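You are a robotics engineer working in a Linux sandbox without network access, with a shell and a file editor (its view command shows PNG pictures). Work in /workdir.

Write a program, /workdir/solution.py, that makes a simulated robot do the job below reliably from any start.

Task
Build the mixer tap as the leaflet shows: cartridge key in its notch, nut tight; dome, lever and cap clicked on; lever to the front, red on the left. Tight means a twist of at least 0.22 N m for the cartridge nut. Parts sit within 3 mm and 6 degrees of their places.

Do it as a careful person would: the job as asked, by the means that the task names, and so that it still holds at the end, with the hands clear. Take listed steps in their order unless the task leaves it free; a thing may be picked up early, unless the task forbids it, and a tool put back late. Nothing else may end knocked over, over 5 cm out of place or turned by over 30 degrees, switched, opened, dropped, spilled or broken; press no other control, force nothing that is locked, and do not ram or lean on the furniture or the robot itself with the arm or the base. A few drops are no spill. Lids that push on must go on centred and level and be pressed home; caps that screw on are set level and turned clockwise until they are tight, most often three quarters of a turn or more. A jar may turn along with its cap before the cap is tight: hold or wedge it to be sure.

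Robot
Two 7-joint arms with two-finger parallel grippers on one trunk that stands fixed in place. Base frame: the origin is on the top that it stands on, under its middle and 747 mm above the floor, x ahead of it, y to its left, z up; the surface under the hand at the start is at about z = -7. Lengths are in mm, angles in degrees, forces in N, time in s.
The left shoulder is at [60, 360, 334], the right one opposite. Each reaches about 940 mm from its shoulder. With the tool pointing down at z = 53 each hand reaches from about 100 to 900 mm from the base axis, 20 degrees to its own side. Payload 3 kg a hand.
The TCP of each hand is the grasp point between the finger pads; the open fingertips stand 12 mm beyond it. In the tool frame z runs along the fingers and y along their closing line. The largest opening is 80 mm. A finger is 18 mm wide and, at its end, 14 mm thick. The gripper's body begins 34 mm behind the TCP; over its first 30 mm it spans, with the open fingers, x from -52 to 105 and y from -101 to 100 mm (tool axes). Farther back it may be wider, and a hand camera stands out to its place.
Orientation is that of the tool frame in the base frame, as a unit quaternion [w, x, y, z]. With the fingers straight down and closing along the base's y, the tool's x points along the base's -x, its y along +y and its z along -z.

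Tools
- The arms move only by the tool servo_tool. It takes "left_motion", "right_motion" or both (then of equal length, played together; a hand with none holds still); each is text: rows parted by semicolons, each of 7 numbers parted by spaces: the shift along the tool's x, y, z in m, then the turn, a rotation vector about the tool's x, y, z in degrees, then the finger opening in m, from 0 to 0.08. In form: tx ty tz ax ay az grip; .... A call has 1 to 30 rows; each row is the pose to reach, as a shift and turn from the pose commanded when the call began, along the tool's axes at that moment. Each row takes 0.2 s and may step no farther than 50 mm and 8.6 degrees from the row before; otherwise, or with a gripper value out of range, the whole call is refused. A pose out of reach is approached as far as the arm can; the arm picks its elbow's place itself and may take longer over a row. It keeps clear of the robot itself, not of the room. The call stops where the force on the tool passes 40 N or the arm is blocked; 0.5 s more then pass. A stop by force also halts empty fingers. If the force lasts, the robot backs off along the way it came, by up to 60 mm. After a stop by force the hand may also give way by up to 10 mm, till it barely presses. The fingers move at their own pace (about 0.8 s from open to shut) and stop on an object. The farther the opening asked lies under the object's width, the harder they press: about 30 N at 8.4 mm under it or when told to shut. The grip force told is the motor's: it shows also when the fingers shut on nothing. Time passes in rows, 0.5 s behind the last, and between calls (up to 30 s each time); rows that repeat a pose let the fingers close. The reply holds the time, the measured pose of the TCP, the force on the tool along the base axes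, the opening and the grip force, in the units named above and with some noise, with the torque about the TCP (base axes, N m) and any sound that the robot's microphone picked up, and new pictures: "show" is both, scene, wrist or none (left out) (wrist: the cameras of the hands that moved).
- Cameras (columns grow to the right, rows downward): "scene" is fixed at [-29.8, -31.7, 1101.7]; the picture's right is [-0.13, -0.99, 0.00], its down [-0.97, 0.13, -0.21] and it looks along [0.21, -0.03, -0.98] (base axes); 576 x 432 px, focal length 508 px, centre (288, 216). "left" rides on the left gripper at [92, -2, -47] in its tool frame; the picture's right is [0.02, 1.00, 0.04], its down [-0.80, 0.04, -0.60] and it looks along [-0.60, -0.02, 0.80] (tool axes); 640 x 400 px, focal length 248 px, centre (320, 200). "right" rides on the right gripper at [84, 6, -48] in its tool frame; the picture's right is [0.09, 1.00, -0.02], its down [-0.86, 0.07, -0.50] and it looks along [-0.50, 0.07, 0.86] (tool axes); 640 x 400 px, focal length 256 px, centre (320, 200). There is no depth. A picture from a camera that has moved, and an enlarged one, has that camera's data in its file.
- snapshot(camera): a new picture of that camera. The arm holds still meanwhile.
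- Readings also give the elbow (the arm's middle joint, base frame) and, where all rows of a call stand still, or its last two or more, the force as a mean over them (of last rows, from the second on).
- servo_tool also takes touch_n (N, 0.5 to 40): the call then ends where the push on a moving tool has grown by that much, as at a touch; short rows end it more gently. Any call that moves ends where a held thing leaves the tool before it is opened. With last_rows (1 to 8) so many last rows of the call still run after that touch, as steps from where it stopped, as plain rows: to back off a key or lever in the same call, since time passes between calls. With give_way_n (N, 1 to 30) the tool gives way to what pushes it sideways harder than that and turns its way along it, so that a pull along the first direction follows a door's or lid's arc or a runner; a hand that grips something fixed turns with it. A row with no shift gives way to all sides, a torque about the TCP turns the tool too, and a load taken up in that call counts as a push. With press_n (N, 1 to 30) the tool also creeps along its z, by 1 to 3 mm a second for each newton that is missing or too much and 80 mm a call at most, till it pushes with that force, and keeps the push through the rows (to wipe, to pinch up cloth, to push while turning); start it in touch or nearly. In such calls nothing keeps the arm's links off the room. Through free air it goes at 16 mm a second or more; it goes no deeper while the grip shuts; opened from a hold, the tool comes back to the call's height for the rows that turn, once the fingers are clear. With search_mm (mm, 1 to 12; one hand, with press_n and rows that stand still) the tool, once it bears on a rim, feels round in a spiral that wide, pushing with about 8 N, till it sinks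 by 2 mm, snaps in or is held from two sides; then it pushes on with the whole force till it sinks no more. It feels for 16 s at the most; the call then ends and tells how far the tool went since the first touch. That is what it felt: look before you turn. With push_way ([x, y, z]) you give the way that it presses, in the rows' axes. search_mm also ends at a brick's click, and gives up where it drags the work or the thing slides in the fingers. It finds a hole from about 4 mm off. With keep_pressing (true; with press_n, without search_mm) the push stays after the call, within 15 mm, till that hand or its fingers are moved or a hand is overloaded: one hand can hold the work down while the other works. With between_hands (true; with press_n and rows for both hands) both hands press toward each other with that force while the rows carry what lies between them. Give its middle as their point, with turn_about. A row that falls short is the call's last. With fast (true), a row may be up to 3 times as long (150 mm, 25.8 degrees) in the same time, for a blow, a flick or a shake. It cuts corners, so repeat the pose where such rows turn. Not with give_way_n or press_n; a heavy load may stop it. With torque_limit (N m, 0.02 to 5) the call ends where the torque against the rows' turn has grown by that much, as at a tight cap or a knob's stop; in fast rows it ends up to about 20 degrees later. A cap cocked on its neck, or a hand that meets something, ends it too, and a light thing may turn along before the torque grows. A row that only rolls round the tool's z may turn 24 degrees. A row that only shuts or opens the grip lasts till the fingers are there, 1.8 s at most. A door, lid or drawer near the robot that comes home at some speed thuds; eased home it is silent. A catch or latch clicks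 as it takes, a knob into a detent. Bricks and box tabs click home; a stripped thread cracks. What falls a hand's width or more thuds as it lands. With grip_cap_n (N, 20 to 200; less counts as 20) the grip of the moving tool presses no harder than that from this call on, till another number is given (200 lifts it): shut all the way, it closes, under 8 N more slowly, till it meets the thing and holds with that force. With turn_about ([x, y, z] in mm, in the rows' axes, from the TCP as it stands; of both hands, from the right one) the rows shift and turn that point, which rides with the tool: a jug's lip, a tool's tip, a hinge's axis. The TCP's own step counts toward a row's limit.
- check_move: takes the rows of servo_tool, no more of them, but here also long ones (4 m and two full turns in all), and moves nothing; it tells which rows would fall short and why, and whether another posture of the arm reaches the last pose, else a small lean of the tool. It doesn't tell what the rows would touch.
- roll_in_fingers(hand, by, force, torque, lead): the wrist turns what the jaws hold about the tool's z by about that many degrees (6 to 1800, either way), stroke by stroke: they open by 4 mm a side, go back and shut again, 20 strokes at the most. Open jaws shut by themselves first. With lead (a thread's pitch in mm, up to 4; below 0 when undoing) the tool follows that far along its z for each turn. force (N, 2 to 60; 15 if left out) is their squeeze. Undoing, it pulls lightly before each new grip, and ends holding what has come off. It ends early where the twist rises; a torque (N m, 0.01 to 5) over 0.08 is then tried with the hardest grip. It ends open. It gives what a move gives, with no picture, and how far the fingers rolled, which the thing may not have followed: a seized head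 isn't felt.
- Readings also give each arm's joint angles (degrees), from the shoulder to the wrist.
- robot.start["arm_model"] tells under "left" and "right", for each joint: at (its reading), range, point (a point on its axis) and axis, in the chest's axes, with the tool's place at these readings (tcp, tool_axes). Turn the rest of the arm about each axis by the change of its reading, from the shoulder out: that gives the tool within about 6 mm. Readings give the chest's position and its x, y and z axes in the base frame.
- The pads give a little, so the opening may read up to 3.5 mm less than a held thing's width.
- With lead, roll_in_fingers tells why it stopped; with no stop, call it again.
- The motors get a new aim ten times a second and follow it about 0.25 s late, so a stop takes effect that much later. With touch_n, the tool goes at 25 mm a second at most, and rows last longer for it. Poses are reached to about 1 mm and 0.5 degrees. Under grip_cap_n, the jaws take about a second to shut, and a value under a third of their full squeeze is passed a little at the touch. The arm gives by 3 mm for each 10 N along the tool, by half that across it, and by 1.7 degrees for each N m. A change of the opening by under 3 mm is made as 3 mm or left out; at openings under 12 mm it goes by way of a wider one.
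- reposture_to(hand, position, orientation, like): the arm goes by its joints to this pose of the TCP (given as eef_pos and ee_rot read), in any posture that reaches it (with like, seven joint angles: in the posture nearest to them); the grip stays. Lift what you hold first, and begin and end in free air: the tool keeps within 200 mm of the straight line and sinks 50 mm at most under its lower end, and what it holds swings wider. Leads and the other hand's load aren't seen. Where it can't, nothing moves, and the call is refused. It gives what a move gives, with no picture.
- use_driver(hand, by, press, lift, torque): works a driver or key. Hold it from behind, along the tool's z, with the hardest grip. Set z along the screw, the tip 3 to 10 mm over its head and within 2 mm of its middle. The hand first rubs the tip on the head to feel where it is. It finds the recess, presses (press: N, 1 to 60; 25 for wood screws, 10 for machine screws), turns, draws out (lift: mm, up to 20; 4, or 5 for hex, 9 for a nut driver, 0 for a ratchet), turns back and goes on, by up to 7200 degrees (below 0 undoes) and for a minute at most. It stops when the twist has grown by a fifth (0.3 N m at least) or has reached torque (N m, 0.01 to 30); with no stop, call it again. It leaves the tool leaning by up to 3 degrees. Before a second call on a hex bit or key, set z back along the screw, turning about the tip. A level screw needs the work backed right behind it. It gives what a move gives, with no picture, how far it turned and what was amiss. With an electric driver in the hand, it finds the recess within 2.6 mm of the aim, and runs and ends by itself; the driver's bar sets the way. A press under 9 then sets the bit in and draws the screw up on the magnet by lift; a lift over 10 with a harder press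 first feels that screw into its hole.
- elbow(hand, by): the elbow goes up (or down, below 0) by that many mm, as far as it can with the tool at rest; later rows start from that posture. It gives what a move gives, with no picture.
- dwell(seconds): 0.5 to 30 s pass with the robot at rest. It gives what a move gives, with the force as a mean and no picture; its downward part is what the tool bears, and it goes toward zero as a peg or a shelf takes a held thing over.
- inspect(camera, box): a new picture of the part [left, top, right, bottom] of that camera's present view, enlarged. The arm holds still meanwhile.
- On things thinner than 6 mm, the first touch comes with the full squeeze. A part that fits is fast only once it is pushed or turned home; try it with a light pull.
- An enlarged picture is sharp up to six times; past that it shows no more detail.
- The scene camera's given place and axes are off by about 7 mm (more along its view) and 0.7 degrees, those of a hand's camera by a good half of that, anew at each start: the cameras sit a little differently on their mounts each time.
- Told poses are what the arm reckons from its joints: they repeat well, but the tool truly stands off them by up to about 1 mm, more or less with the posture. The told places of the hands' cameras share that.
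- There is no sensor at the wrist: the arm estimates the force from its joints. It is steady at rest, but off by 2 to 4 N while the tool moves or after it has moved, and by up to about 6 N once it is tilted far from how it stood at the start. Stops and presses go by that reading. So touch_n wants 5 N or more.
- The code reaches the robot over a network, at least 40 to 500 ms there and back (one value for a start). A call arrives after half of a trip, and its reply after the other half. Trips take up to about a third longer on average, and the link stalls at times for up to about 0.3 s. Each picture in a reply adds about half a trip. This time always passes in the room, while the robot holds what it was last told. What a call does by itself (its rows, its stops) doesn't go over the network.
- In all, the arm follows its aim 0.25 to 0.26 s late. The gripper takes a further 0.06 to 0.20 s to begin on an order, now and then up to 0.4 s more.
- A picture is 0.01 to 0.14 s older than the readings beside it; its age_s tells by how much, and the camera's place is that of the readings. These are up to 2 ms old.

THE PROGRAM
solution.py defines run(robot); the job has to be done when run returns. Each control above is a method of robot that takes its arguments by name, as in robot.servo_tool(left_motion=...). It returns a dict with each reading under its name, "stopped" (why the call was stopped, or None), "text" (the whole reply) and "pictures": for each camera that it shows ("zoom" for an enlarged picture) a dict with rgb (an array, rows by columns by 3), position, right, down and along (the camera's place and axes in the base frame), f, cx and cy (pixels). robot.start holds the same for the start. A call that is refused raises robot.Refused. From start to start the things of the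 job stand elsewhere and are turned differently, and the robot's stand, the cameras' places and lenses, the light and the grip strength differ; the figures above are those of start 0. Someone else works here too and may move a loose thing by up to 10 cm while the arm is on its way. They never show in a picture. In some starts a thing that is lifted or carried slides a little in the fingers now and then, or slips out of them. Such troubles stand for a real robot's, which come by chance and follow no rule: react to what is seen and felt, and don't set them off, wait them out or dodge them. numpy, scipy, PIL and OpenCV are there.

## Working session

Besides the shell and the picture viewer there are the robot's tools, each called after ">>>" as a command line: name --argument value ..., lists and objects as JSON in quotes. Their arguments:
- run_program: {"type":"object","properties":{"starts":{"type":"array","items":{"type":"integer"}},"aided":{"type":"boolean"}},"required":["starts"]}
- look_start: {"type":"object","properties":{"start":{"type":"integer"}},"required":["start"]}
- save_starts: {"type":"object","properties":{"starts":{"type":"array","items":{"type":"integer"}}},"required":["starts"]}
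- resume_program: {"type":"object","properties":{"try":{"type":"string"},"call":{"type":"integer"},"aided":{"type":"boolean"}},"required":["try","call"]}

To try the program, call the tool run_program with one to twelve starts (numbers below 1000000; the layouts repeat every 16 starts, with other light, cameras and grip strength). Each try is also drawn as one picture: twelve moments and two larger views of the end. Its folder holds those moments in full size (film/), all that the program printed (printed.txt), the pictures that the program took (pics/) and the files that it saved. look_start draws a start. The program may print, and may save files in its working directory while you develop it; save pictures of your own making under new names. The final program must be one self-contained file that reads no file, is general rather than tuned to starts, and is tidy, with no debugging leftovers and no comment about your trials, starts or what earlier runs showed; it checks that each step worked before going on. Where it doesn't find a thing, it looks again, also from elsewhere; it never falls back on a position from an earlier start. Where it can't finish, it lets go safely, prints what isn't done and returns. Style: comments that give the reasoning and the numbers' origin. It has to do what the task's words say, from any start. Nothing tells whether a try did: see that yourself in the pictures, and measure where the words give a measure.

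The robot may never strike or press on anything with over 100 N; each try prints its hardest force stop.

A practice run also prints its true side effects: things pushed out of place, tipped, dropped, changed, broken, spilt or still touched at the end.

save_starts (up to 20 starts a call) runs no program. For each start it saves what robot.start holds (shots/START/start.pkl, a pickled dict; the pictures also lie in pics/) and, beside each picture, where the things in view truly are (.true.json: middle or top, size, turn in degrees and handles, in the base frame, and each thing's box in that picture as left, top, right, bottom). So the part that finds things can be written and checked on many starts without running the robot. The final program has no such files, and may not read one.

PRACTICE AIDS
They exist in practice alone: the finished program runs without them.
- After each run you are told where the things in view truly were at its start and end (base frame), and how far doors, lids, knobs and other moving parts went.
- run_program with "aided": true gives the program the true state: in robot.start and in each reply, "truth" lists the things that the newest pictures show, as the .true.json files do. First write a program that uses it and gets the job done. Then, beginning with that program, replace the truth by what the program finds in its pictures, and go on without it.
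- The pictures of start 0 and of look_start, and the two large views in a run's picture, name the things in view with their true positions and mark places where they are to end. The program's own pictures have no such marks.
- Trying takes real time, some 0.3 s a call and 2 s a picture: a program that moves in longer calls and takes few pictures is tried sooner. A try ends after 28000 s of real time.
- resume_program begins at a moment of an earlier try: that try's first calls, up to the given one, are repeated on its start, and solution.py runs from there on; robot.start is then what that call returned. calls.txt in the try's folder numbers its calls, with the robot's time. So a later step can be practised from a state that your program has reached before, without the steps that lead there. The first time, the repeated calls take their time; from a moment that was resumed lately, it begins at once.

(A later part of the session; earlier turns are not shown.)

```bash
cd /workdir && cat src/1_head.py && cat src/7_job.py
```

```text
"""Builds the mixer tap of the leaflet with a two-armed robot.

Each hand first calibrates its camera on its own finger pads. The table is then surveyed from
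above, and the nine parts are fitted in the leaflet's order. Every part is measured by matching
a model of its edges to close pictures: before the grip, in the hand, and again in its seat.

Lengths are in mm, angles in degrees, forces in N. Poses are 4 x 4 matrices in the base frame.
"""
import contextlib
import functools
import itertools
import re
from dataclasses import dataclass, field, replace

import cv2
import numpy as np
from scipy.ndimage import maximum_filter1d
from scipy.spatial import cKDTree
from scipy.spatial.transform import Rotation


# --------------------------------------------------------------------------------------------
# Poses
# --------------------------------------------------------------------------------------------

def shift(x=0.0, y=0.0, z=0.0):
    pose = np.eye(4)
    pose[:3, 3] = x, y, z
    return pose


def turn(x=0.0, y=0.0, z=0.0):
    """The turn by a rotation vector."""
    pose = np.eye(4)
    pose[:3, :3] = cv2.Rodrigues(np.radians([float(x), float(y), float(z)]))[0]
    return pose


def placed(pose, position):
    """The same orientation at another position."""
    pose = pose.copy()
    pose[:3, 3] = position
    return pose


def raised(pose, by):
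    return shift(z=by) @ pose


def inverse(pose):
    return np.linalg.inv(pose)


def apply(pose, points):
    return np.asarray(points, float) @ pose[:3, :3].T + pose[:3, 3]


def rotation_vector(pose):
    return Rotation.from_matrix(pose[:3, :3]).as_rotvec(degrees=True)


def unit(vectors):
    return vectors / (np.linalg.norm(vectors, axis=-1, keepdims=True) + 1e-12)


def heading(vector):
    return float(np.degrees(np.arctan2(vector[1], vector[0])))


def wrap(angle):
    return (angle + 180.0) % 360.0 - 180.0


def lean(pose):
    """The angle between a pose's z axis and the vertical."""
    return float(np.degrees(np.arccos(np.clip(pose[2, 2], -1.0, 1.0))))


def gap(a, b):
    """The distance between two poses as seen from above."""
    return float(np.linalg.norm(a[:2, 3] - b[:2, 3]))


class Trouble(Exception):
    """A step didn't work out; it may be tried again."""


# --------------------------------------------------------------------------------------------
# The job
# --------------------------------------------------------------------------------------------

@dataclass
class Step:
    """One of the leaflet's steps. Heights are those of the part's origin over the body's rim;
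    they follow from the shapes, stacked as the leaflet shows."""
    kind: str
    name: str
    tips: float   # where the fingertips go, from the part's origin
    width: float  # the part's width there
    entry: float  # the height at which its close fit begins
    seat: float   # the height at which it is home
    short: float  # how far over the seat it comes to rest on its thread or catch
    slack: float  # from how far over the seat it can safely be pressed or screwed home
    push: float   # the force with which it is slid on; seals and close fits drag by up to 12 N
    span: float   # the opening at which the fingertips can press on its top
    facing: float = None  # where its x points, counted from the tap's back; None if it is round
    clicks: bool = False
    tilt: float = 30      # the hand's greatest tilt at which its camera still measures it well
    frame: np.ndarray = None  # for a grip other than the usual: what stands in for the origin

    @property
    def by_limb(self):
        return self.frame is not None and self.frame[0, 3] > 0


# The fingertips stay 1.2 mm over a ring's lower face, lest they catch its stand as well. The
# spout's and the lever's overhang needs the whole length of the pads.
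STEPS = [
    Step('ring', 'lower glide ring', -5.0, 51.4, 6.2, -53.5, 0.0, 55, 18, 44),
    Step('spout', 'spout', -22.0, 51.3, 35.5, -17.8, 0.0, 30, 18, 44, facing=180, tilt=20),
    Step('ring', 'upper glide ring', -5.0, 51.4, 6.2, -11.4, 0.0, 12, 18, 44),
    Step('cartridge', 'cartridge', 1.5, 22.8, 33.8, 3.0, 0.0, 4, 22, 0, facing=0),
    Step('nut', 'cartridge nut', -14.0, 46.6, 19.8, 7.1, 4.9, 8, 10, 27),
    Step('stop', 'heat stop ring', -6.6, 32.6, 23.6, 14.7, 0.0, 6, 18, 25),
    Step('dome', 'dome', -19.5, 53.2, 34.4, 16.6, 1.5, 4.5, 10, 28, clicks=True),
    Step('lever', 'lever', -22.0, 45.4, 60.1, 45.8, 1.5, 4.5, 10, 16, facing=180, clicks=True),
    Step('cap', 'red and blue cap', -7.5, 17.6, 58.8, 53.2, 1.5, 4, 10, 0, facing=90, clicks=True),
]
# Where their hubs are hemmed in, the spout can be moved by its tube and the lever by its handle.
SPARE_GRIPS = dict(spout=dict(frame=shift(48), tips=-23.0, width=20.9),
                   lever=dict(frame=shift(44), tips=-13.0, width=22.7))
CENTRING_GRIPS = dict(spout=dict(frame=shift(72), tips=-12.0, width=20.9),
                      lever=dict(frame=shift(64), tips=-10.0, width=20.0))
# Grips on parts that lie on their side or upside down. They leave room for the other hand.
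SIDE_GRIPS = dict(
    spout=dict(frame=shift(80, 0, 3) @ turn(y=-24) @ turn(90), tips=-12.0, width=20.9),
    cartridge=dict(frame=shift(z=-22) @ turn(y=90) @ turn(90), tips=-12.0, width=34.6),
    lever=dict(frame=shift(62, 0, -0.7) @ turn(y=-10) @ turn(90), tips=-9.5, width=6.4),
    cap=dict(frame=shift(z=-17) @ turn(y=90) @ turn(90)))
FOOT_GRIPS = {kind: dict(frame=shift(z=-shape.height)) for kind, shape in SHAPES.items()}
FOOT_GRIPS['cap']['tips'] = -5.5
MEETING = (380, 0, 330)  # where a part changes hands: over the tap and short of the leaflet

PLAY = 9.0    # how much wider than a part the fingers open
HOVER = 60.0  # how far over its grip a part is looked at
GIVE = 0.45   # mm for each N by which the aim has to lie beyond what the tool pushes on
CLOSE = 1.8   # a part this near to a height has got there: arm and pictures err by under 1 mm
CLICK = 32.0  # catches take up to 25 N, and the force reading may be some 4 N off


@dataclass
class Plan(Way):
    step: Step
    thing: Thing
    grip: np.ndarray  # the hand's pose in the part's frame
    goal: np.ndarray  # the part's pose on the tap; None if the grip only serves to move it

    @property
    def passable(self):
        """Whether the hand leans away from where the other one would take a fallen part."""
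        return self.thing.roll != 0 and self.grip[:3, 2] @ unit(self.step.frame[:3, 3]) < -0.25


class Job(Bench):
    def __init__(self, robot):
        super().__init__(robot)
        self.troubles = (Trouble, robot.Refused)
        self.to_do = list(STEPS)
        self.held = None    # the plan for the part in hand
        self.fast = False   # whether the last part on the tap has clicked or come tight
        self.stale = False  # whether the last survey may no longer hold

    def build(self):
        self.persist(self.prepare)
        while self.to_do:
            step = self.to_do[0]
            if step.kind == 'spout':
                with contextlib.suppress(*self.troubles):  # the parts may be in reach even so
                    self.persist(self.make_room, tries=3)
            self.persist(self.fit, step)
            self.to_do.pop(0)
            # The nut may drag the spout round by a few degrees, and the lever turns as it clicks.
            if swung := dict(nut=STEPS[1], lever=step).get(step.kind):
                try:
                    self.persist(self.centre, swung, tries=3)
                except self.troubles as trouble:
                    print(f'The {swung.name} may be a little off the front: {trouble}')

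    def persist(self, action, *arguments, tries=14):
        for tries_left in reversed(range(tries)):
            try:
                return action(*arguments)
            except self.troubles as trouble:
                self.stale = True
                self.unlucky += [self.chosen] if self.chosen else []
                self.free_hands()
                if not tries_left:
                    raise
                print(f'Trying again: {trouble}')

    def prepare(self):
        self.rims = {}
        self.go_aloft()
        for arm in self.arms:
            arm.calibrate()
        views = self.overviews()
        self.survey(views, [])
        for arm in self.arms:
            self.measure_tap(arm)
        self.measure_front(views)
        self.survey(views, [step.kind for step in STEPS])  # now that the kit's scale is known
        self.stale = False

    def find(self, step):
        """The loose parts that would do for a step."""
        wanted = [other.kind for other in self.to_do]
        # Unless both rings are seen, one may be on the tap already, hidden from the camera.
        needed = wanted.count(step.kind) if self.pending else 1
        for _ in LOOKOUTS:
            if self.stale or [thing.kind for thing in self.loose].count(step.kind) < needed:
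                self.go_aloft()
                self.survey(self.overviews(), wanted, step.kind)
                self.stale = False
        things = [thing for thing in self.loose if thing.kind == step.kind]
        if len(things) < needed:
            raise Trouble(f'the {step.name} is not in sight')
        return things

    def make_room(self):
        """Moves parts away that would be hard to get at under the spout and the lever."""
        def cost(also):
            try:
                return self.easiest(self.plans(step, thing, also), step.name).cost
            except Trouble:
                return np.inf

        for count, step in enumerate(self.to_do):
            for thing in self.find(step):
                then = cost([self.seated(other) for other in self.to_do[:count]])
                if then > 40 and then >= cost([]) + 20:
                    self.take(step, [thing])
                    self.set_down()

    def fit(self, step):
        """One try at a step, from wherever the last try has left it."""
        on_tap = self.pending and self.gauge(step)
        if not on_tap or self.askew(step):
            self.take(step, [self.pending] if on_tap else self.find(step))
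            for _ in range(4):
                if self.held.goal is None:
                    self.take(step, [self.set_down()])
            self.put()
            on_tap = self.gauge(step)
        for efforts in range(4):
            if not on_tap or self.askew(step):
                raise Trouble(f'the {step.name} does not sit on the tap as it should')
            if self.is_home(step, efforts):
                self.fitted[-1] = self.seated(step)
                return
            self.fast = self.screw(step) if step.kind == 'nut' else self.press(step)
            on_tap = self.gauge(step)
        raise Trouble(f'the {step.name} does not go home')

    @property
    def pending(self):
        """The part of the present step, once it has been let go over the tap."""
        return self.fitted[-1] if len(self.fitted) + len(self.to_do) > len(STEPS) else None

    def seated(self, step):
        """A step's part in its seat. The tap's back is square to the long side of its base; the
        cartridge goes by the notch itself."""
        back = heading((self.body if step.kind == 'cartridge' else self.base).pose[:3, 0])
        position = raised(self.body.pose, self.scale * step.seat)[:3, 3]
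        return Thing(self.model(step.kind), posed(position, back + (step.facing or 0)))

    # ---- Choosing a grip

    def over(self, step):
        """How far over its seat a part hangs well clear of the tap."""
        seated = self.seated(step)
        return self.top() + 18 + seated.model.height - seated.pose[2, 3]

    def short(self, step, grip):
        """How far over its seat a part is let go. The palm has to stay off the body's rim."""
        palm = apply(grip, [(x, 0, -34) for x in (-22, 22)])[:, 2].min()
        return max(4 - palm - self.scale * step.seat, step.short)

    def grips_for(self, step, thing, fingers, fine=False):
        """Sets of grips that differ by their yaw alone, each with its cost. The hand may tilt
        about the closing line, and beside an obstacle it may use just one half of its pads."""
        frame = np.eye(4) if step.frame is None else placed(step.frame, self.scale * step.frame[:3, 3])
        if thing.roll and lean(thing.pose @ frame) > 90:
            frame = frame @ turn(180)
        if step.by_limb or abs(thing.roll) == 90:
            yaws = (0, 180)
        elif step.kind == 'spout':  # at these the pads' grooves hold it against its overhang
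            yaws = range(0, 360, 45)
        else:  # among these are the ones at which the fingers pass close along the tap's base
            along = heading((inverse(thing.pose @ frame) @ self.base.pose)[:3, 0])
            yaws = along + np.arange(0, 360, 5 if fine else 15)
        spots = [(0, 0, 0), (4, 0, 9), (-4, 0, 9)] + fine * [(8, 0, 7), (-8, 0, 7)]
        for tilt, spot in itertools.product(range(-30, 61, 5 if fine else 10), spots):
            tilted = DOWN @ turn(y=tilt) @ inverse(shift(*spot))
            height = self.scale * step.tips - apply(tilted, fingers)[:, 2].min()
            yield (abs(tilt) + 5 * (tilt != 0) + 6 * abs(spot[0]),
                   {yaw: frame @ shift(z=height) @ turn(z=yaw) @ tilted for yaw in yaws})

    def plans(self, step, thing, also=(), fine=False):
        """The ways to take a part, and to fit it with the same grip where that can be done.
        The fine search is for a part that is hemmed in, and only serves to get it out."""
        if thing.roll:
            step = replace(step, **(FOOT_GRIPS if thing.roll == 180 else SIDE_GRIPS)[step.kind])
        fingers, usual = finger_points(self.scale * step.width + PLAY), step.frame is None
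        core = replace(thing, model=self.model(step.kind, round_only=True))
        at_part = (self.terrain([], [thing], [core, *also]) if step.by_limb
                   else self.terrain([thing], [], also))
        at_tap = self.terrain([self.body, *self.fitted, *also], [thing], also)
        goal, over = self.seated(step).pose, self.over(step)
        face = shift(*thing.core[:2, 3], thing.top()) if thing.roll else thing.pose
        rim = apply(face, around(thing.model.radius, 0, 8))
        for arm, (toll, grips) in itertools.product(self.arms, self.grips_for(step, thing, fingers, fine)):
            ends = {yaw: raised(goal @ grip, self.short(step, grip)) for yaw, grip in grips.items()
                    if lean(grip @ DOWN) < step.tilt + 1 and usual and not fine}
            end_costs = {yaw: effort(arm, end, fingers, at_tap, over) for yaw, end in ends.items()}
            twists = {yaw: arm.twist(end) for yaw, end in ends.items()}
            for yaw, grip in grips.items():
                start = thing.pose @ grip
                poses, twist = [raised(start, z) for z in (HOVER, 0, 110)], arm.twist(start)
                cost = effort(arm, start, fingers, at_tap if thing in self.fitted else at_part, 110)
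                if cost == np.inf:
< truncated lines 331-492 >
...] < self.top() + TIP)
            for _ in range(3):
                if self.held and arm.width > 3 and not holds_tap:
                    with contextlib.suppress(*self.troubles):
                        self.set_down()
            if self.held and self.grips(plan):  # rather than drop it, it is lowered where it is
                arm.push(raised(arm.aim, self.table + TIP - arm.aim[2, 3]), 8, pace=4)
            if self.held:  # what was lost over the tap may well have fallen into place
                self.let_go(self.fitted if gap(arm.pose, self.body.pose) < 20 else [])
        for arm in self.arms:
            if arm.pose[2, 3] < (self.top() if self.body else 0) + 15:
                arm.set_opening(max(arm.opening, arm.width + PLAY * (arm.opening == 0)))
                arm.go(raised(arm.aim, 45), pace=8)
            if arm.flipped:
                arm.untangle()

    # ---- Turning a fallen part the right way up

    def hand_over(self, step):
        """Holds a part that had fallen over with its top toward the other hand, which takes it."""
        def cost(pose):  # leaning inward by a right angle takes some 80 degrees off the twist
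            hand, other = pose @ given.grip, swing @ placed(pose, 0) @ coming
            return (100 * giver.sign * pose[1, 2] + 40 * giver.strain(hand) ** 4
                    + upside_down * abs(giver.twist(hand) - 40)
                    + 3 * max(232 - taker.posture(shift(*MEETING) @ other)[0], 0))

        given, giver, upside_down = self.held, self.held.arm, self.held.thing.roll == 180
        taker = next(arm for arm in self.arms if arm is not giver)
        swing = turn(-90 * giver.sign * upside_down)
        coming = shift(z=140) @ turn(y=-20 * given.step.by_limb) @ DOWN
        hanging = min(turned(given.thing.pose, 60), key=lambda pose: lean(pose @ given.grip @ DOWN))
        lifted = min((placed(turn(z=yaw) @ hanging, MEETING) for yaw in range(0, 360, 5)), key=cost)
        shown = placed(swing @ lifted, MEETING)
        facing = posed(MEETING, heading(shown[:3, 2]) - 90 * taker.sign)
        homes = {taker: facing @ shift(y=260 * taker.sign) @ DOWN, giver: lifted @ given.grip}
        for arm in (giver, taker):
            self.travel(arm, homes[arm])
        try:
            giver.move(shown @ given.grip)
            taker.opening = WIDE
            taker.move(facing @ turn(-90 * taker.sign) @ shift(z=140) @ DOWN, pace=10)
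            self.take_over(step, taker)
        finally:
            empty = giver if self.held.arm is taker else taker
            empty.set_opening(empty.opening or empty.width + PLAY)
            ways_out = {giver: giver.aim @ shift(z=-70),
                        taker: shift(*(200 - gap(taker.aim, shown)) * shown[:3, 2]) @ taker.aim}
            for arm in (empty, self.held.arm):
                arm.go(ways_out[arm], pace=10)
            for arm, home in homes.items():
                arm.go(home, pace=15)

    def take_over(self, step, arm):
        """Takes the part that the other hand holds out."""
        def measure(pivots, margin):
            view = arm.look(*thing.ball(margin, core=True))
            guesses = [giver.pose @ turn(y=pivot) @ inverse(given.grip) for pivot in pivots]
            thing.pose, share = match([view], thing.model, guesses, (7, 7, 7), [5] * 6, 1.4, 8)
            if share < 0.4:  # the other hand's fingers hide some of it
                raise Trouble(f'the {step.name} does not show in the {giver.side} hand')
            given.grip = inverse(thing.pose) @ giver.pose

        def room(points, grip):
            way_in = np.vstack([apply(raised(grip, z), points) for z in range(0, 121, 15)])
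            return min(in_the_way.query(way_in, distance_upper_bound=25)[0].min(), 25)

        given, giver = self.held, self.held.arm
        thing = Thing(self.model(step.kind), giver.pose @ inverse(given.grip))
        measure(range(-60, 61, 4), 40)
        theirs = np.vstack([giver.hand, finger_points(giver.width), finger_points(giver.width + PLAY)])
        in_the_way = cKDTree(np.vstack([apply(given.grip @ shift(z=-z), theirs) for z in (0, 30, 60)]
                                       + [thing.model.hull[len(thing.model.rims):]]))
        fingers, plans = finger_points(self.scale * step.width + PLAY), []
        for toll, grips in self.grips_for(step, thing, fingers):
            for grip in grips.values():
                roll = abs(rotation_vector(inverse(arm.aim) @ thing.pose @ grip)[2])
                stretch, _ = arm.posture(thing.pose @ shift(z=140) @ grip)
                if toll < 26 and roll < 135 and stretch > 218 and (clear := room(arm.hand, grip)) > 8:
                    cost = toll + 0.05 * roll - 2 * clear - 3 * min(room(fingers, grip), 8)
                    plans.append(Plan(cost, arm, [], step, thing, grip, None))
        if not plans:
            raise Trouble(f'the hands have no room to pass the {step.name} on')
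        plan = min(plans, key=lambda plan: plan.cost)
        arm.move(thing.pose @ shift(z=140) @ plan.grip, pace=10)
        arm.move(thing.pose @ shift(z=HOVER) @ plan.grip, pace=5, touch_n=8)
        measure([0], 12)
        self.close_in(plan, 40 * thing.pose[:3, 2])
        giver.load = []
        self.hold(plan)

    # ---- Fitting it

    def over_seat(self, height):
        """The hand's pose when the part that it holds is that far over its seat."""
        plan = self.held
        return self.trued(plan.arm, raised(plan.goal @ plan.grip, height))

    def put(self):
        """Carries the held part over the tap, starts it gently, and slides it on. It is never
        forced: where it sticks, it is lifted and measured again."""
        plan, step, arm = self.held, self.held.step, self.held.arm
        if plan.goal is None:
            raise Trouble(f'no grip on the {step.name} serves to fit it')
        over, started = self.over(step), self.scale * (step.entry - step.seat) - 4
        self.travel(arm, self.over_seat(over))
        for more in (0, 4, 8):
            for _ in range(3):
                if self.check_hold(plan) < 2.5:
                    break
                arm.move(self.over_seat(over), pace=5, touch_n=8)
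            arm.move(self.over_seat(over - 10), pace=4, touch_n=8)
            short = self.short(step, plan.grip)
            if self.lower(started, 10 + more) and self.lower(short, step.push + more, short == step.short):
                self.let_go(self.fitted)
                return
            arm.move(self.over_seat(over), pace=3)
        raise Trouble(f'the {step.name} does not go on')

    def lower(self, height, force, bearing=True):
        """Lowers the held part to a height over its seat, and bears on it there. Where it
        catches on an edge it is jiggled, a little wider each time. Returns whether it got there."""
        plan, arm = self.held, self.held.arm
        goal, caught, sizes = self.over_seat(height), np.inf, []
        while True:
            arm.push(raised(goal, -GIVE * force * bearing), force)
            if not self.grips(plan):
                raise Trouble(f'the {plan.step.name} slipped')
            left = arm.pose[2, 3] - goal[2, 3]
            if left < caught - 2.5:  # this is another edge
                caught, sizes = left, [0.8, 1.4, 2.0]
            if left < CLOSE or not sizes:
                return left < CLOSE
            self.jiggle(sizes.pop(0))

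    def jiggle(self, size):
        """Circles the held part and turns it to and fro, under a push of 6 N."""
        arm = self.held.arm
        axis, poses = (arm.aim @ inverse(self.held.grip))[:3, 3], []
        for angle in np.linspace(0, 4 * np.pi, 25):
            radius = size * min(angle, 4 * np.pi - angle, 2) / 2
            poses.append(shift(*axis + (radius * np.cos(angle), radius * np.sin(angle), -6 * GIVE))
                         @ turn(z=4 * size * np.sin(angle / 2)) @ shift(*-axis) @ arm.aim)
        arm.servo(poses)

    # ---- Getting it home

    def over_tap(self, z, opening, yaw=None):
        """Brings a hand upright over the tap, turned about as asked, from where it can go down
        to z. Returns its arm, and its pose down there."""
        self.freshen()
        terrain, fingers = self.terrain([self.body, *self.fitted]), finger_points(opening)
        lift, ways = self.top() + 30 - z, []
        for arm, more in itertools.product(self.arms, range(-180, 180, 15)):
            upright = turn(z=more + (hand_yaw(arm.pose) if yaw is None else yaw)) @ DOWN
            pose = self.trued(arm, placed(upright, (*self.body.pose[:2, 3], z)))
            cost = effort(arm, pose, fingers, terrain, lift) + 0.05 * abs(more)
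            ways.append(Way(cost + 0.02 * gap(arm.pose, pose), arm, [raised(pose, lift), pose]))
        way = self.easiest(ways, 'tap')
        way.arm.opening = opening
        self.travel(way.arm, way.poses[0])
        return way.arm, way.poses[1]

    def gauge(self, step):
        """Measures the pending part on the tap. Returns whether it was seen there."""
        seated, others = self.seated(step), [self.body, *self.fitted[:-1]]
        core = self.model(step.kind, screens=others, round_only=True)
        highest = max(other.top() for other in others) + core.height + 5 - seated.pose[2, 3]
        fits, yaw = [], None
        for margin in (14, 25):
            arm, _ = self.over_tap(self.top() + 30, WIDE, yaw)
            view, yaw = arm.look(*seated.ball(margin, core=True)), hand_yaw(arm.pose) + 80
            view.moved(arm.pose @ inverse(self.trued(arm, arm.pose)))
            near = [raised(seated.pose, z) for z in (0, 4, 8)]
            fits.append((*match([view], core, near, (0.8, 0.8, 2.4), (0.5, 0.5, 3, 2, 2, 0)), view))
            if fits[-1][1] < 0.6:
                far = [raised(seated.pose, z) @ turn(x, y) for z in np.arange(0, highest, 8)
                       for x in range(-21, 22, 7) for y in range(-21, 22, 7)]
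                fits.append((*match([view], core, far, (6, 6, 4), (4, 4, 4, 5, 5, 0), 1.5, 8), view))
            if fits[-1][1] > 0.6:
                break
        pose, share, view = max(fits, key=lambda fit: fit[1])
        if share < SEEN or pose[2, 3] < seated.pose[2, 3] - 3.5:  # that is the part below it
            return False
        if step.kind in ('lever', 'cap'):  # the cartridge only goes down with its key in the notch
            model = self.model(step.kind, screens=others)
            right, best = (best_turn([view], model, turned(pose, span)) for span in (20, 180))
            pose = best[0] if best[1] > right[1] + 0.15 else right[0]  # a near tie tells nothing
            pose, _ = refine([view], model, pose, (0.5, 0.5, 1, 1, 1, 20))
        self.pending.pose = pose
        return True

    def excess(self, step):
        """How far over its seat the pending part was seen."""
        return self.pending.pose[2, 3] - self.seated(step).pose[2, 3]

    def askew(self, step):
        """Whether the pending part has to come off again."""
        pose, seat = self.pending.pose, self.seated(step).pose
        if self.fast or (step.kind == 'ring' and self.excess(step) < step.slack):
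            return False
        turned = abs(wrap(heading(pose[:3, 0]) - heading(seat[:3, 0])))
        return (self.excess(step) > step.slack or gap(pose, seat) > 3 or lean(pose) > 8
                or (step.facing is not None and turned > (4 if step.kind == 'cap' else 8)))

    def is_home(self, step, efforts):
        excess = self.excess(step)
        if self.fast or step.kind == 'nut':
            return self.fast and excess < 3
        if step.clicks:  # a click that wasn't heard has to be seen, after a second press
            return excess < CLOSE and efforts > 1
        if step is STEPS[0]:  # the spout pushes this ring on
            return excess < 25
        return excess < (3 if efforts > 1 else CLOSE)

    def press(self, step):
        """Presses on the pending part with the fingertips. Returns whether it clicked."""
        pose, force = self.pending.pose, CLICK if step.clicks else step.push + 4
        yaw = heading(pose[:3, 2]) + 90 if lean(pose) > 4 else None  # a finger on the higher side
        arm, touch = self.over_tap(self.pending.top(step.span) + TIP, self.scale * step.span, yaw)
        over, palm = arm.aim, touch[2, 3] + 30 - self.body.pose[2, 3]
        arm.clicked = False
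        arm.go(raised(touch, 4), pace=4, touch_n=8)
        arm.push(raised(touch, -min(self.excess(step) + GIVE * force + 1, palm)), force)
        arm.move(over, pace=12)
        return arm.clicked

    def screw(self, step):
        """Screws the nut down. Returns whether it held against 0.4 N m, twice running: that is
        well over the 0.22 asked for, yet under what the pads can pass on."""
        z = self.pending.pose[2, 3] + self.scale * step.tips + TIP
        arm, grip = self.over_tap(z, self.scale * step.width + PLAY)
        arm.move(grip, pace=5, touch_n=10)
        if self.fast:  # tight though not down, so it is cocked on its thread
            arm.roll(-400, lead=-1.5)
        tight = False
        for _ in range(6):  # the thread has about four turns of 1.5 mm
            tight = arm.roll(600, lead=1.5, torque=0.4) and arm.reply['fingers rolled'] < 20
            if tight:
                break
        arm.move(raised(arm.aim, self.top() + 30 - arm.aim[2, 3]), pace=12)
        return tight

    def centre(self, step):
        """Swings the spout or the lever to the front, by shutting the fingers on the place where
        its limb belongs."""
        thing, seat = self.fitted[STEPS.index(step)], self.seated(step).pose
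        step = replace(step, **CENTRING_GRIPS[step.kind])
        terrain, fingers, ways = self.terrain(without=[thing]), finger_points(WIDE), []
        for arm, (toll, grips) in itertools.product(self.arms, self.grips_for(step, thing, fingers)):
            for grip in grips.values():
                pose = self.trued(arm, seat @ grip)
                cost = toll + effort(arm, pose, fingers, terrain, HOVER) + 0.02 * gap(arm.pose, pose)
                ways.append(Plan(cost, arm, [raised(pose, HOVER), pose], step, thing, grip, None))
        plan = self.easiest(ways, step.name)
        arm, (over, pose) = plan.arm, plan.poses
        arm.opening = WIDE
        self.travel(arm, over)
        arm.move(pose, pace=5, touch_n=8)
        arm.set_opening(45)
        for opening in range(41, 12, -4):  # by small steps, so as not to fling it
            arm.set_opening(opening)
        if not self.grips(plan):
            raise Trouble(f'the {step.name} does not point to the front')
        arm.set_opening(WIDE)
        arm.move(over, pace=12)


def run(robot):
    job = Job(robot)
    try:
        job.build()
        print('The tap is built.')
    except job.troubles as trouble:
        print(f'Giving up: {trouble}')
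        print('Not done:', ', '.join(step.name for step in job.to_do))
    for arm in job.arms:
        with contextlib.suppress(*job.troubles):
            job.park(arm)
```

```bash
cd /workdir && sed -n 232,432p src/7_job.py
```

```text
        face = shift(*thing.core[:2, 3], thing.top()) if thing.roll else thing.pose
        rim = apply(face, around(thing.model.radius, 0, 8))
        for arm, (toll, grips) in itertools.product(self.arms, self.grips_for(step, thing, fingers, fine)):
            ends = {yaw: raised(goal @ grip, self.short(step, grip)) for yaw, grip in grips.items()
                    if lean(grip @ DOWN) < step.tilt + 1 and usual and not fine}
            end_costs = {yaw: effort(arm, end, fingers, at_tap, over) for yaw, end in ends.items()}
            twists = {yaw: arm.twist(end) for yaw, end in ends.items()}
            for yaw, grip in grips.items():
                start = thing.pose @ grip
                poses, twist = [raised(start, z) for z in (HOVER, 0, 110)], arm.twist(start)
                cost = effort(arm, start, fingers, at_tap if thing in self.fitted else at_part, 110)
                if cost == np.inf:
                    continue
                cost += 60 * at_part.hides((poses[0] @ arm.mount)[:3, 3], rim).mean()
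                cost += toll + 0.02 * (gap(arm.pose, start) + abs(twist - arm.twist(arm.pose)))
                plan = Plan(cost, arm, poses, step, thing, grip, None)
                yield plan if plan.passable else replace(plan, cost=cost + 60)
                blind = step.kind == 'cartridge' and abs(wrap(yaw)) < 70  # its neck hides the key
                if ends and not blind:
                    end = min(grips if step.facing is None else [yaw],
                              key=lambda other: end_costs[other] + 0.01 * abs(twists[other] - twist))
                    yield Plan(cost + end_costs[end], arm, [*poses, raised(ends[end], over), ends[end]],
                               step, thing, grip, goal @ turn(z=end - yaw))
        if step.kind in SPARE_GRIPS and usual:
            for plan in self.plans(replace(step, **SPARE_GRIPS[step.kind]), thing, also, fine):
                yield replace(plan, cost=plan.cost + 40)

    def choose(self, step, things, reluctance=0):
        """The easiest plan. Those for which a hand has to move first cost that much more."""
        def search(fine):
            plans = [plan for thing in things for plan in self.plans(step, thing, fine=fine)]
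            for plan in plans:
                plan.cost += 0 if plan.begun else reluctance
            return self.easiest(plans, step.name)

        with contextlib.suppress(Trouble):
            return search(fine=False)
        return search(fine=True)

    # ---- Taking a part, and setting it down

    def approach(self, step, things):
        """Brings a hand over a part and measures it. The closer look may call for another
        grip, and then for another look."""
        self.freshen()
        plan = self.choose(step, things)
        for reluctance in (10, 40, 200, 200):
            arm, thing = plan.arm, plan.thing
            arm.opening = WIDE
            self.travel(arm, plan.poses[0])
            if not self.locate(arm.look(*thing.ball(20 if step.kind in self.suspect else 8)), thing):
                self.mistaken.append(thing)
                raise Trouble(f'the {step.name} is not where it was seen')
            plan = self.choose(step, [thing], reluctance)
            if plan.begun:
                return plan
        raise Trouble(f'no steady way to take the {step.name}')

    def take(self, step, things):
        plan = self.approach(step, things)
        arm, thing, start = plan.arm, plan.thing, plan.poses[1]
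        up = (np.eye(4) if thing.roll else thing.pose)[:3, 2]
        self.suspect.add(step.kind)
        self.close_in(plan, min(thing.top() + TIP + 7 - start[2, 3], HOVER - 5) * up)
        arm.move(shift(*20 * up) @ arm.pose, pace=4)  # off its stand
        if not self.grips(plan):
            arm.go(start, pace=3, touch_n=6)
            raise Trouble(f'the {step.name} slipped')
        if self.pending:
            self.fitted.pop()
        self.loose = [other for other in self.loose if other is not thing]
        self.hold(plan)
        if plan.passable:
            self.hand_over(step)

    def close_in(self, plan, offset):
        """Feels its way to the planned grip from that far off it, and shuts the fingers."""
        step, arm, pose = plan.step, plan.arm, plan.thing.pose @ plan.grip
        arm.set_opening(self.scale * step.width + PLAY)
        arm.move(shift(*offset) @ pose, pace=5, touch_n=8)
        if arm.go(pose, pace=3, touch_n=8) and apart(arm.pose, pose) > 4:
            raise Trouble(f'the fingers met something on their way to the {step.name}')
        arm.set_opening(0)
        plan.grip = inverse(plan.thing.pose) @ arm.pose
        if not self.grips(plan):
            raise Trouble(f'the {step.name} is not between the fingers')

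    def hold(self, plan):
        self.held, plan.arm.clicked = plan, False
        plan.arm.load = [apply(turn(y=pivot) @ inverse(plan.grip), plan.thing.model.hull)
                         for pivot in (-30, 0, 30)]  # it may pivot between the pads on the way

    def grips(self, plan):
        """Whether the opening is the part's width, less what the pads give."""
        return -4 < plan.arm.width - self.scale * plan.step.width < 1.5

    def check_hold(self, plan):
        """Measures how a part sits in the fingers: they centre it, but it may slide or pivot
        between them. Returns how far it has moved."""
        arm, thing, before = plan.arm, plan.thing, inverse(plan.grip)
        if not self.grips(plan):
            raise Trouble(f'the {plan.step.name} slipped')
        thing.pose = arm.pose @ before
        view = arm.look(*thing.ball(10, core=True))
        centred = shift(y=-before[1, 3]) @ before
        guesses = [arm.pose @ turn(y=tip) @ centred for tip in range(-30, 31, 3)]
        pose, share = match([view], thing.model, guesses, (7, 0.8, 8), (4, 0.5, 4, 1, 8, 2),
                            keep=6, axes=arm.pose[:3, :3])
        if share < SEEN:
            raise Trouble(f'the {plan.step.name} does not sit well in the fingers')
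        thing.pose, plan.grip = pose, inverse(pose) @ arm.pose
        return apart(before, inverse(plan.grip))

    def resting_places(self, plan):
        """Ways to set the held part down on the bare top, where either hand will get at it."""
        arm, thing = plan.arm, plan.thing
        terrain = self.terrain(also=[self.seated(step) for step in self.to_do])
        fingers, room = finger_points(WIDE), distance_from(terrain.heights > self.table)
        for x, y, yaw in itertools.product(range(250, 500, 40), range(-440, 441, 40), range(0, 360, 45)):
            pose = posed((x, y, self.table), yaw) @ resting(thing.model, thing.roll)
            free = room[COARSE.index(apply(pose, thing.model.hull))].min()
            if free > 25:
                end = pose @ plan.grip
                cost = effort(arm, end, fingers, terrain, 110) + max(110 - free, 0)
                cost += 0.03 * (gap(arm.pose, end) + abs(y) + abs(arm.twist(end) - arm.twist(arm.pose)))
                if abs(thing.roll) == 90:  # to pass it on, the hand will have to point outward
                    cost -= 30 * np.cos(np.radians(heading((pose - end)[:3, 3]) - arm.bearing(end[:3, 3])))
                yield Way(cost, arm, [raised(end, 45), end])

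    def set_down(self):
        """Sets the held part down on a free spot, and returns it."""
        plan, arm = self.held, self.held.arm
        over, end = self.easiest(self.resting_places(plan), 'table').poses
        self.travel(arm, over)
        now = replace(plan)
        with contextlib.suppress(Trouble):  # it has to go down however it sits in the fingers
            self.check_hold(now)
        # Where it has pivoted, the hand levels it as far as it can without meeting the top.
        level = end @ inverse(plan.grip) @ now.grip
        ends = [blend(level, end, part) for part in np.linspace(0, 1, 5)]
        end = max(ends, key=lambda pose: min(apply(pose, arm.hand)[:, 2].min(), self.table + 5))
        plan.grip = now.grip @ inverse(level) @ end
        arm.move(raised(end, 40), pace=5, touch_n=10)
        width = arm.width
        arm.push(raised(end, -6), 8, pace=2.5)
        if arm.width < width - 4:
            raise Trouble(f'the {plan.step.name} slipped')
        lowest = apply(arm.pose @ inverse(now.grip), plan.thing.model.hull)[:, 2].min()
        if lowest > self.table + 15:
            self.ground[COARSE.near(end, 50)] = lowest
            raise Trouble(f'something lies where the {plan.step.name} was to go')
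        self.let_go(self.loose)
        return plan.thing

    def let_go(self, things):
        """Opens and lifts the hand; its part now counts among those things."""
        plan, arm = self.held, self.held.arm
        plan.thing.pose = arm.pose @ inverse(plan.grip)
        things.append(plan.thing)
        self.held, arm.load = None, []
        arm.set_opening(max(arm.width, self.scale * plan.step.width) + PLAY)
        top = self.top() if things is self.fitted else plan.thing.top()
        arm.go(raised(arm.aim, top + 30 - arm.aim[2, 3]), pace=8)
        self.fast = arm.clicked and plan.step.clicks

    def free_hands(self):
        """After a trouble: sets down what is held, and opens and lifts the hands."""
        if self.held:
            plan, arm = self.held, self.held.arm
            if arm.flipped:
                arm.untangle()
            arm.set_opening(0)  # fingers that have lost their part may not have shut yet
            holds_tap = (gap(arm.pose, self.body.pose) < 20 and not self.grips(plan)
                         and arm.pose[2, 3] < self.top() + TIP)
            for _ in range(3):
                if self.held and arm.width > 3 and not holds_tap:
                    with contextlib.suppress(*self.troubles):
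                        self.set_down()
            if self.held and self.grips(plan):  # rather than drop it, it is lowered where it is
                arm.push(raised(arm.aim, self.table + TIP - arm.aim[2, 3]), 8, pace=4)
            if self.held:  # what was lost over the tap may well have fallen into place
                self.let_go(self.fitted if gap(arm.pose, self.body.pose) < 20 else [])
        for arm in self.arms:
            if arm.pose[2, 3] < (self.top() if self.body else 0) + 15:
                arm.set_opening(max(arm.opening, arm.width + PLAY * (arm.opening == 0)))
                arm.go(raised(arm.aim, 45), pace=8)
            if arm.flipped:
                arm.untangle()

    # ---- Turning a fallen part the right way up

    def hand_over(self, step):
        """Holds a part that had fallen over with its top toward the other hand, which takes it."""
        def cost(pose):  # leaning inward by a right angle takes some 80 degrees off the twist
            hand, other = pose @ given.grip, swing @ placed(pose, 0) @ coming
            return (100 * giver.sign * pose[1, 2] + 40 * giver.strain(hand) ** 4
                    + upside_down * abs(giver.twist(hand) - 40)
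                    + 3 * max(232 - taker.posture(shift(*MEETING) @ other)[0], 0))

        given, giver, upside_down = self.held, self.held.arm, self.held.thing.roll == 180
        taker = next(arm for arm in self.arms if arm is not giver)
```

```bash
cd /workdir && cat dev/sub.py; for s in "2_shapes.py 28 50" "2_shapes.py 70 75" "2_shapes.py 129 133" "3_vision.py 130 140" "3_vision.py 321 328" "4_survey.py 8 15" "4_survey.py 36 39" "4_survey.py 48 54" "4_survey.py 170 174" "4_survey.py 232 238" "4_survey.py 264 272" "5_arm.py 34 44" "5_arm.py 256 264" "6_bench.py 10 20" "6_bench.py 190 198" "6_bench.py 224 231" "6_bench.py 250 257" "6_bench.py 278 285" "6_bench.py 310 327"; do set -- $s; echo "--- $s"; sed -n "$2,$3p" src/$1; done
```

```text
def sub(p,a,b):
    import glob
    p=glob.glob('/workdir/src/'+p+'*')[0] if not p.startswith('dev/') else '/workdir/'+p
    s=open(p).read();assert s.count(a)==1,(p,a[:80],s.count(a));open(p,'w').write(s.replace(a,b))
--- 2_shapes.py 28 50
    """
    height: float                                  # from its foot up to the origin
    circles: list                                  # edges: (radius, z[, x]), the two plainest first
    solids: list                                   # (inner radius, outer radius, bottom, top)
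    colours: list                                  # (name, points), the same all round
    lines: list = field(default_factory=list)      # straight edges: (end, end)
    rods: list = field(default_factory=list)       # cylinders seen in outline: (end, end, radius)
    marks: list = field(default_factory=list)      # (name, points) that tell where x points
    limb: list = field(default_factory=list)       # balls (middle, radius) round what sticks out
    rests: dict = field(default_factory=dict)      # by the rolls about x at which it can lie: x's dip
    fallen: dict = field(default_factory=dict)     # more edges, which show once it has fallen over


SHAPES = {
    'base': Shape(
        height=31.0,
        circles=[],
        solids=[(0, 21.0, 0.0, 65.0)],
        colours=[('white', around(36.0, 0.0))],
        lines=mirrored(((49.2, 5, -1), (49.2, 65, -1)), ((-49.2, 5, -1), (-49.2, 65, -1)),
                       ((-40, 73.8, -1), (40, 73.8, -1))),
        marks=[('white', np.r_[between((-38, 64, 0), (38, 64, 0)), between((-38, -64, 0), (38, -64, 0))])]),
    'body': Shape(
--- 2_shapes.py 70 75
                 ('ground', around(15.0, 0.0))],
        rods=[((38, 0, -16.9), (92, 0, 5.8), 8.8)],
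        marks=[('grey', between((40, 0, -14), (72, 0, -1))), ('grey', between((78, 0, 2), (110, 0, 10))),
               ('ground', np.r_[between((45, 15, -14), (110, 15, 8)),
                                between((45, -15, -14), (110, -15, 8))])],
        limb=[((35, 0, -18), 11), ((50, 0, -12), 11), ((65, 0, -6), 11), ((80, 0, 1), 11),
--- 2_shapes.py 129 133
        lines=mirrored(((0, 0.4, 0), (0, 6.8, 0))),
        rods=[((0, 0, -1.5), (0, 0, -11.5), 8.8)],
        marks=[('reddish', around(4.5, 0.0, 12, -85, 85)), ('bluish', around(4.5, 0.0, 12, 95, 265))],
        rests={0: 0, 90: 0, 180: 0}),
}
--- 3_vision.py 130 140
            'green': lambda: 1 - other,
            'other': lambda: other,
            'warm': lambda: warm,
            'ground': lambda: np.maximum(1 - other, warm),
            'lit': lambda: np.maximum(1 - other, warm) * ramp(light, 0.5, 0.8),
            'grey': lambda: other * ramp(np.hypot(red, blue), 0.32, 0.2),
            'white': lambda: other * ramp(np.hypot(red, blue), 0.22, 0.12) * ramp(light, 0.55, 0.85),
            'red': lambda: ramp(red, 0.08, 0.3) * ramp(red + blue, 0.03, 0.2),
            'blue': lambda: ramp(blue, 0.03, 0.15) * ramp(red, 0.1, -0.05),
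            # Glare leaves little of a colour, but it still tells the redder from the bluer.
            'reddish': lambda: 0.5 + 0.5 * np.tanh((red - blue) / 0.1),
--- 3_vision.py 321 328
            motions += [np.radians(np.cross(axis, points - pose[:3, 3])) for axis in axes.T]
            slopes = np.stack([np.sum((view.project(points + 0.01 * m) - pixels) * normals, 1)
                               for m in motions], axis=1) * 100
            # Neighbouring points err alike, so each counts as if it were good to 0.4 mm only.
            weights = trust / (1 + (offsets / max(0.4 * reach / size, 0.7)) ** 2) * (size / 0.4) ** 2
            matrix += slopes.T @ (slopes * weights[:, None])
            vector += slopes.T @ (offsets * weights)
            found += np.sum(trust * (abs(offsets) < max(0.25 / size, 0.8)))
--- 4_survey.py 8 15
    extent = np.array([900.0, 1600.0])

    def __init__(self, cell):
        self.cell = cell
        self.shape = tuple((self.extent / cell).astype(int))
        self.xy = (self.corner + cell * np.indices(self.shape).transpose(1, 2, 0)).astype(np.float32)

    def index(self, points):
--- 4_survey.py 36 39

    def disc(self, radius):
        return cv2.getStructuringElement(cv2.MORPH_ELLIPSE, (2 * round(radius / self.cell) + 1,) * 2)

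--- 4_survey.py 48 54


def likely_spots(view, model, z, allowed, count):
    """Where the view shows the circles and colours of a part's top face, if that lay at z."""
    directions = grain(*slopes_of(FINE.plan(view, view.image, z)), 1.4 if model.kind == 'spout' else 0.8)
    radii = [radius for radius, height in model.shape.circles[:2] if abs(height) < 2]
    rim = np.vstack([around(model.scale * radius, 0, 240) for radius in radii])
--- 4_survey.py 170 174

def shown_as(views, name, z):
    """The coarse cells at level z that some view shows in that colour."""
    return np.any([COARSE.plan(view, view.painted(name) * view.clear, z) > 0.5 for view in views], axis=0)

--- 4_survey.py 232 238
        score = np.maximum(score, cv2.filter2D(covered, -1, disc / disc.sum())
                           * ramp(cv2.filter2D(bare, -1, ring), 0.35, 0.9))
    # What is wider than any part is a carton; what is wider than the board lies beyond the top.
    covered, board = ~shown_as(views, 'green', table), opened(board_cells(views, table), COARSE.disc(60))
    wide = opened(covered & ~board, COARSE.disc(32)) | opened(covered, COARSE.disc(120))
    score *= allowed & (distance_from(wide) > 5) & (robot_heights() == 0)
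    for _ in range(4):
--- 4_survey.py 264 272
        tops = [top for _, outer, _, top in self.model.shape.solids if outer > span / 2]
        return self.pose[2, 3] + self.model.scale * max(tops)

    def ball(self, margin, core=False):
        """The middle and the radius of a ball round it, or round its round core alone."""
        model = self.model
        more = 0 if core else (model.reach - model.radius) / 2
        return apply(self.pose, (more, 0, -model.height / 3)), max(model.radius, model.height * 0.75) + more + margin

--- 5_arm.py 34 44

def rows_text(start, poses, opening):
    rows, last = [], np.zeros(3)
    for pose in poses:
        step = inverse(start) @ pose
        vector = rotation_vector(step)
        # Past half a turn the vector has to grow on, or the wrist would go round the other way.
        last = min(vector, vector - 360 * unit(vector), key=lambda v: np.linalg.norm(v - last))
        rows.append(' '.join(f'{value:.5f}' for value in (*step[:3, 3] / 1000, *last, opening / 1000)))
    return ';'.join(rows)

--- 5_arm.py 256 264
    def look(self, point, radius):
        """An enlarged view of a ball round a point."""
        local = apply(inverse(self.pose @ self.mount), point)
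        distance = np.linalg.norm(local)
        part = np.clip(2 * radius * self.focal * distance / local[2] ** 2 / self.frame[1], 0.2, 1)
        size = self.frame * round(part * 40) / 40  # whole pixels, in the frame's own proportions
        middle = self.frame / 2 + self.focal * local[:2] / local[2]
        return self.view_of(self.enlarge(np.clip(middle - size / 2, 0, self.frame - size).round(), size))

--- 6_bench.py 10 20
ROOM_COST = [np.inf, 70, 30, 12, 4, 0]  # by Terrain.room, in units of one degree of tilt
HEADROOM = 85.0  # over the top; no loose thing but the leaflet stands as high


def effort(arm, pose, fingers, terrain, lift):
    """How hard it is to get down to a pose from `lift` over it; infinite if it can't be done."""
    strain = max(arm.strain(raised(pose, z)) for z in (0, lift / 2, lift))
    if strain > 1.25:
        return np.inf
    return 40 * strain ** 2 + 120 * ramp(strain, 0.95, 1.1) + ROOM_COST[terrain.room(pose, fingers, arm.hand)]

--- 6_bench.py 190 198
            found += [(TRUST[kind] * merit, thing) for merit, thing in
                      sightings(views, self.model(kind), self.table, allowed & self.untried(kind))]
        for merit, thing in sorted(found, key=lambda sighting: -sighting[0]):
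            share = 0.4 if merit > 0.7 else 0.8  # a part that has slipped may lie on another
            taken = any(gap(thing.pose, other.pose) < share * (thing.model.radius + other.model.radius)
                        for other in self.loose)
            if merit > 0.25 and thing.kind in wanted and not taken:
                wanted.remove(thing.kind)
                self.loose.append(thing)
--- 6_bench.py 224 231
        self.loose = [thing for thing in self.loose if thing.kind != kind]
        allowed = allowed & (distance_from(under(self.things())) > 5)
        found = [best(spot) for spot in stray_spots(views, self.model(kind), self.table, allowed)]
        for thing in sighted:  # it may lean on something, so it needn't fit well
            merit, other = best(thing.core[:3, 3])
            found.append((max(merit + 0.05, LYING), other if other.roll and merit > LYING else thing))
        found = [(merit - 0.1 * sum(gap(thing.core, spot) < 25 for spot in self.sought), thing)
                 for merit, thing in found if merit >= LYING]
--- 6_bench.py 250 257
        middle = self.body.pose[:3, 3]
        terrain, fingers = self.terrain(), finger_points(WIDE)
        for tilt, height in itertools.product((0, -10, 10, -20, 20), range(45, 200, 15)):
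            pose = (shift(*middle) @ turn(z=arm.bearing(middle)) @ shift(z=height) @ turn(y=tilt)
                    @ turn(z=arm.sign * (twist - 45)) @ DOWN)
            yield Way(2 * effort(arm, pose, fingers, terrain, 0) + abs(tilt) + height / 3, arm, [pose])

    def measure_tap(self, arm):
--- 6_bench.py 278 285
        def fit(scale, guess, span):
            model = Model('body', scale, round_only=True)
            return match(views, model, [guess], span, (5, 5, 5, 0, 0, 0), keep=1)

        rough = {scale: fit(scale, self.body.pose, (4, 4, 6)) for scale in np.arange(0.9, 1.07, 0.015)}
        scale = max(rough, key=lambda scale: rough[scale][1])
        scales = scale + np.linspace(-0.024, 0.024, 17)
        shares = np.array([fit(other, rough[scale][0], (0, 0, 0))[1] for other in scales])
--- 6_bench.py 310 327
                return thing.roll != 0 or self.locate_upright(view, thing)
        return upright

    def locate_upright(self, view, thing):
        screens = [Terrain([other.heights() for other in self.things() if other is not thing], FREE)]
        model, core = (self.model(thing.kind, screens=screens, round_only=only) for only in (False, True))

        def fit(middle, tilts, span, tilt=5):
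            guesses = [middle @ turn(y=y) @ turn(x) for x in tilts for y in tilts]
            return match([view], core, guesses, span, (*span, tilt, tilt, 0), 1 + span[0] / 20, 8)

        def fits():
            """The likelier places come first; one view can hardly tell a small part's height."""
            position, yaw = thing.pose[:3, 3], heading(thing.pose[:3, 0])
            if position[2] < self.table + model.height + 4 and thing.kind != 'spout':
                yield fit(posed((*position[:2], self.table + model.height), yaw), [0], (8, 8, 0.5), 1)
            yield fit(thing.pose, (-4, 0, 4), (5, 5, 7))
            upright = posed(position, yaw, 10 * (thing.kind == 'spout'))
```

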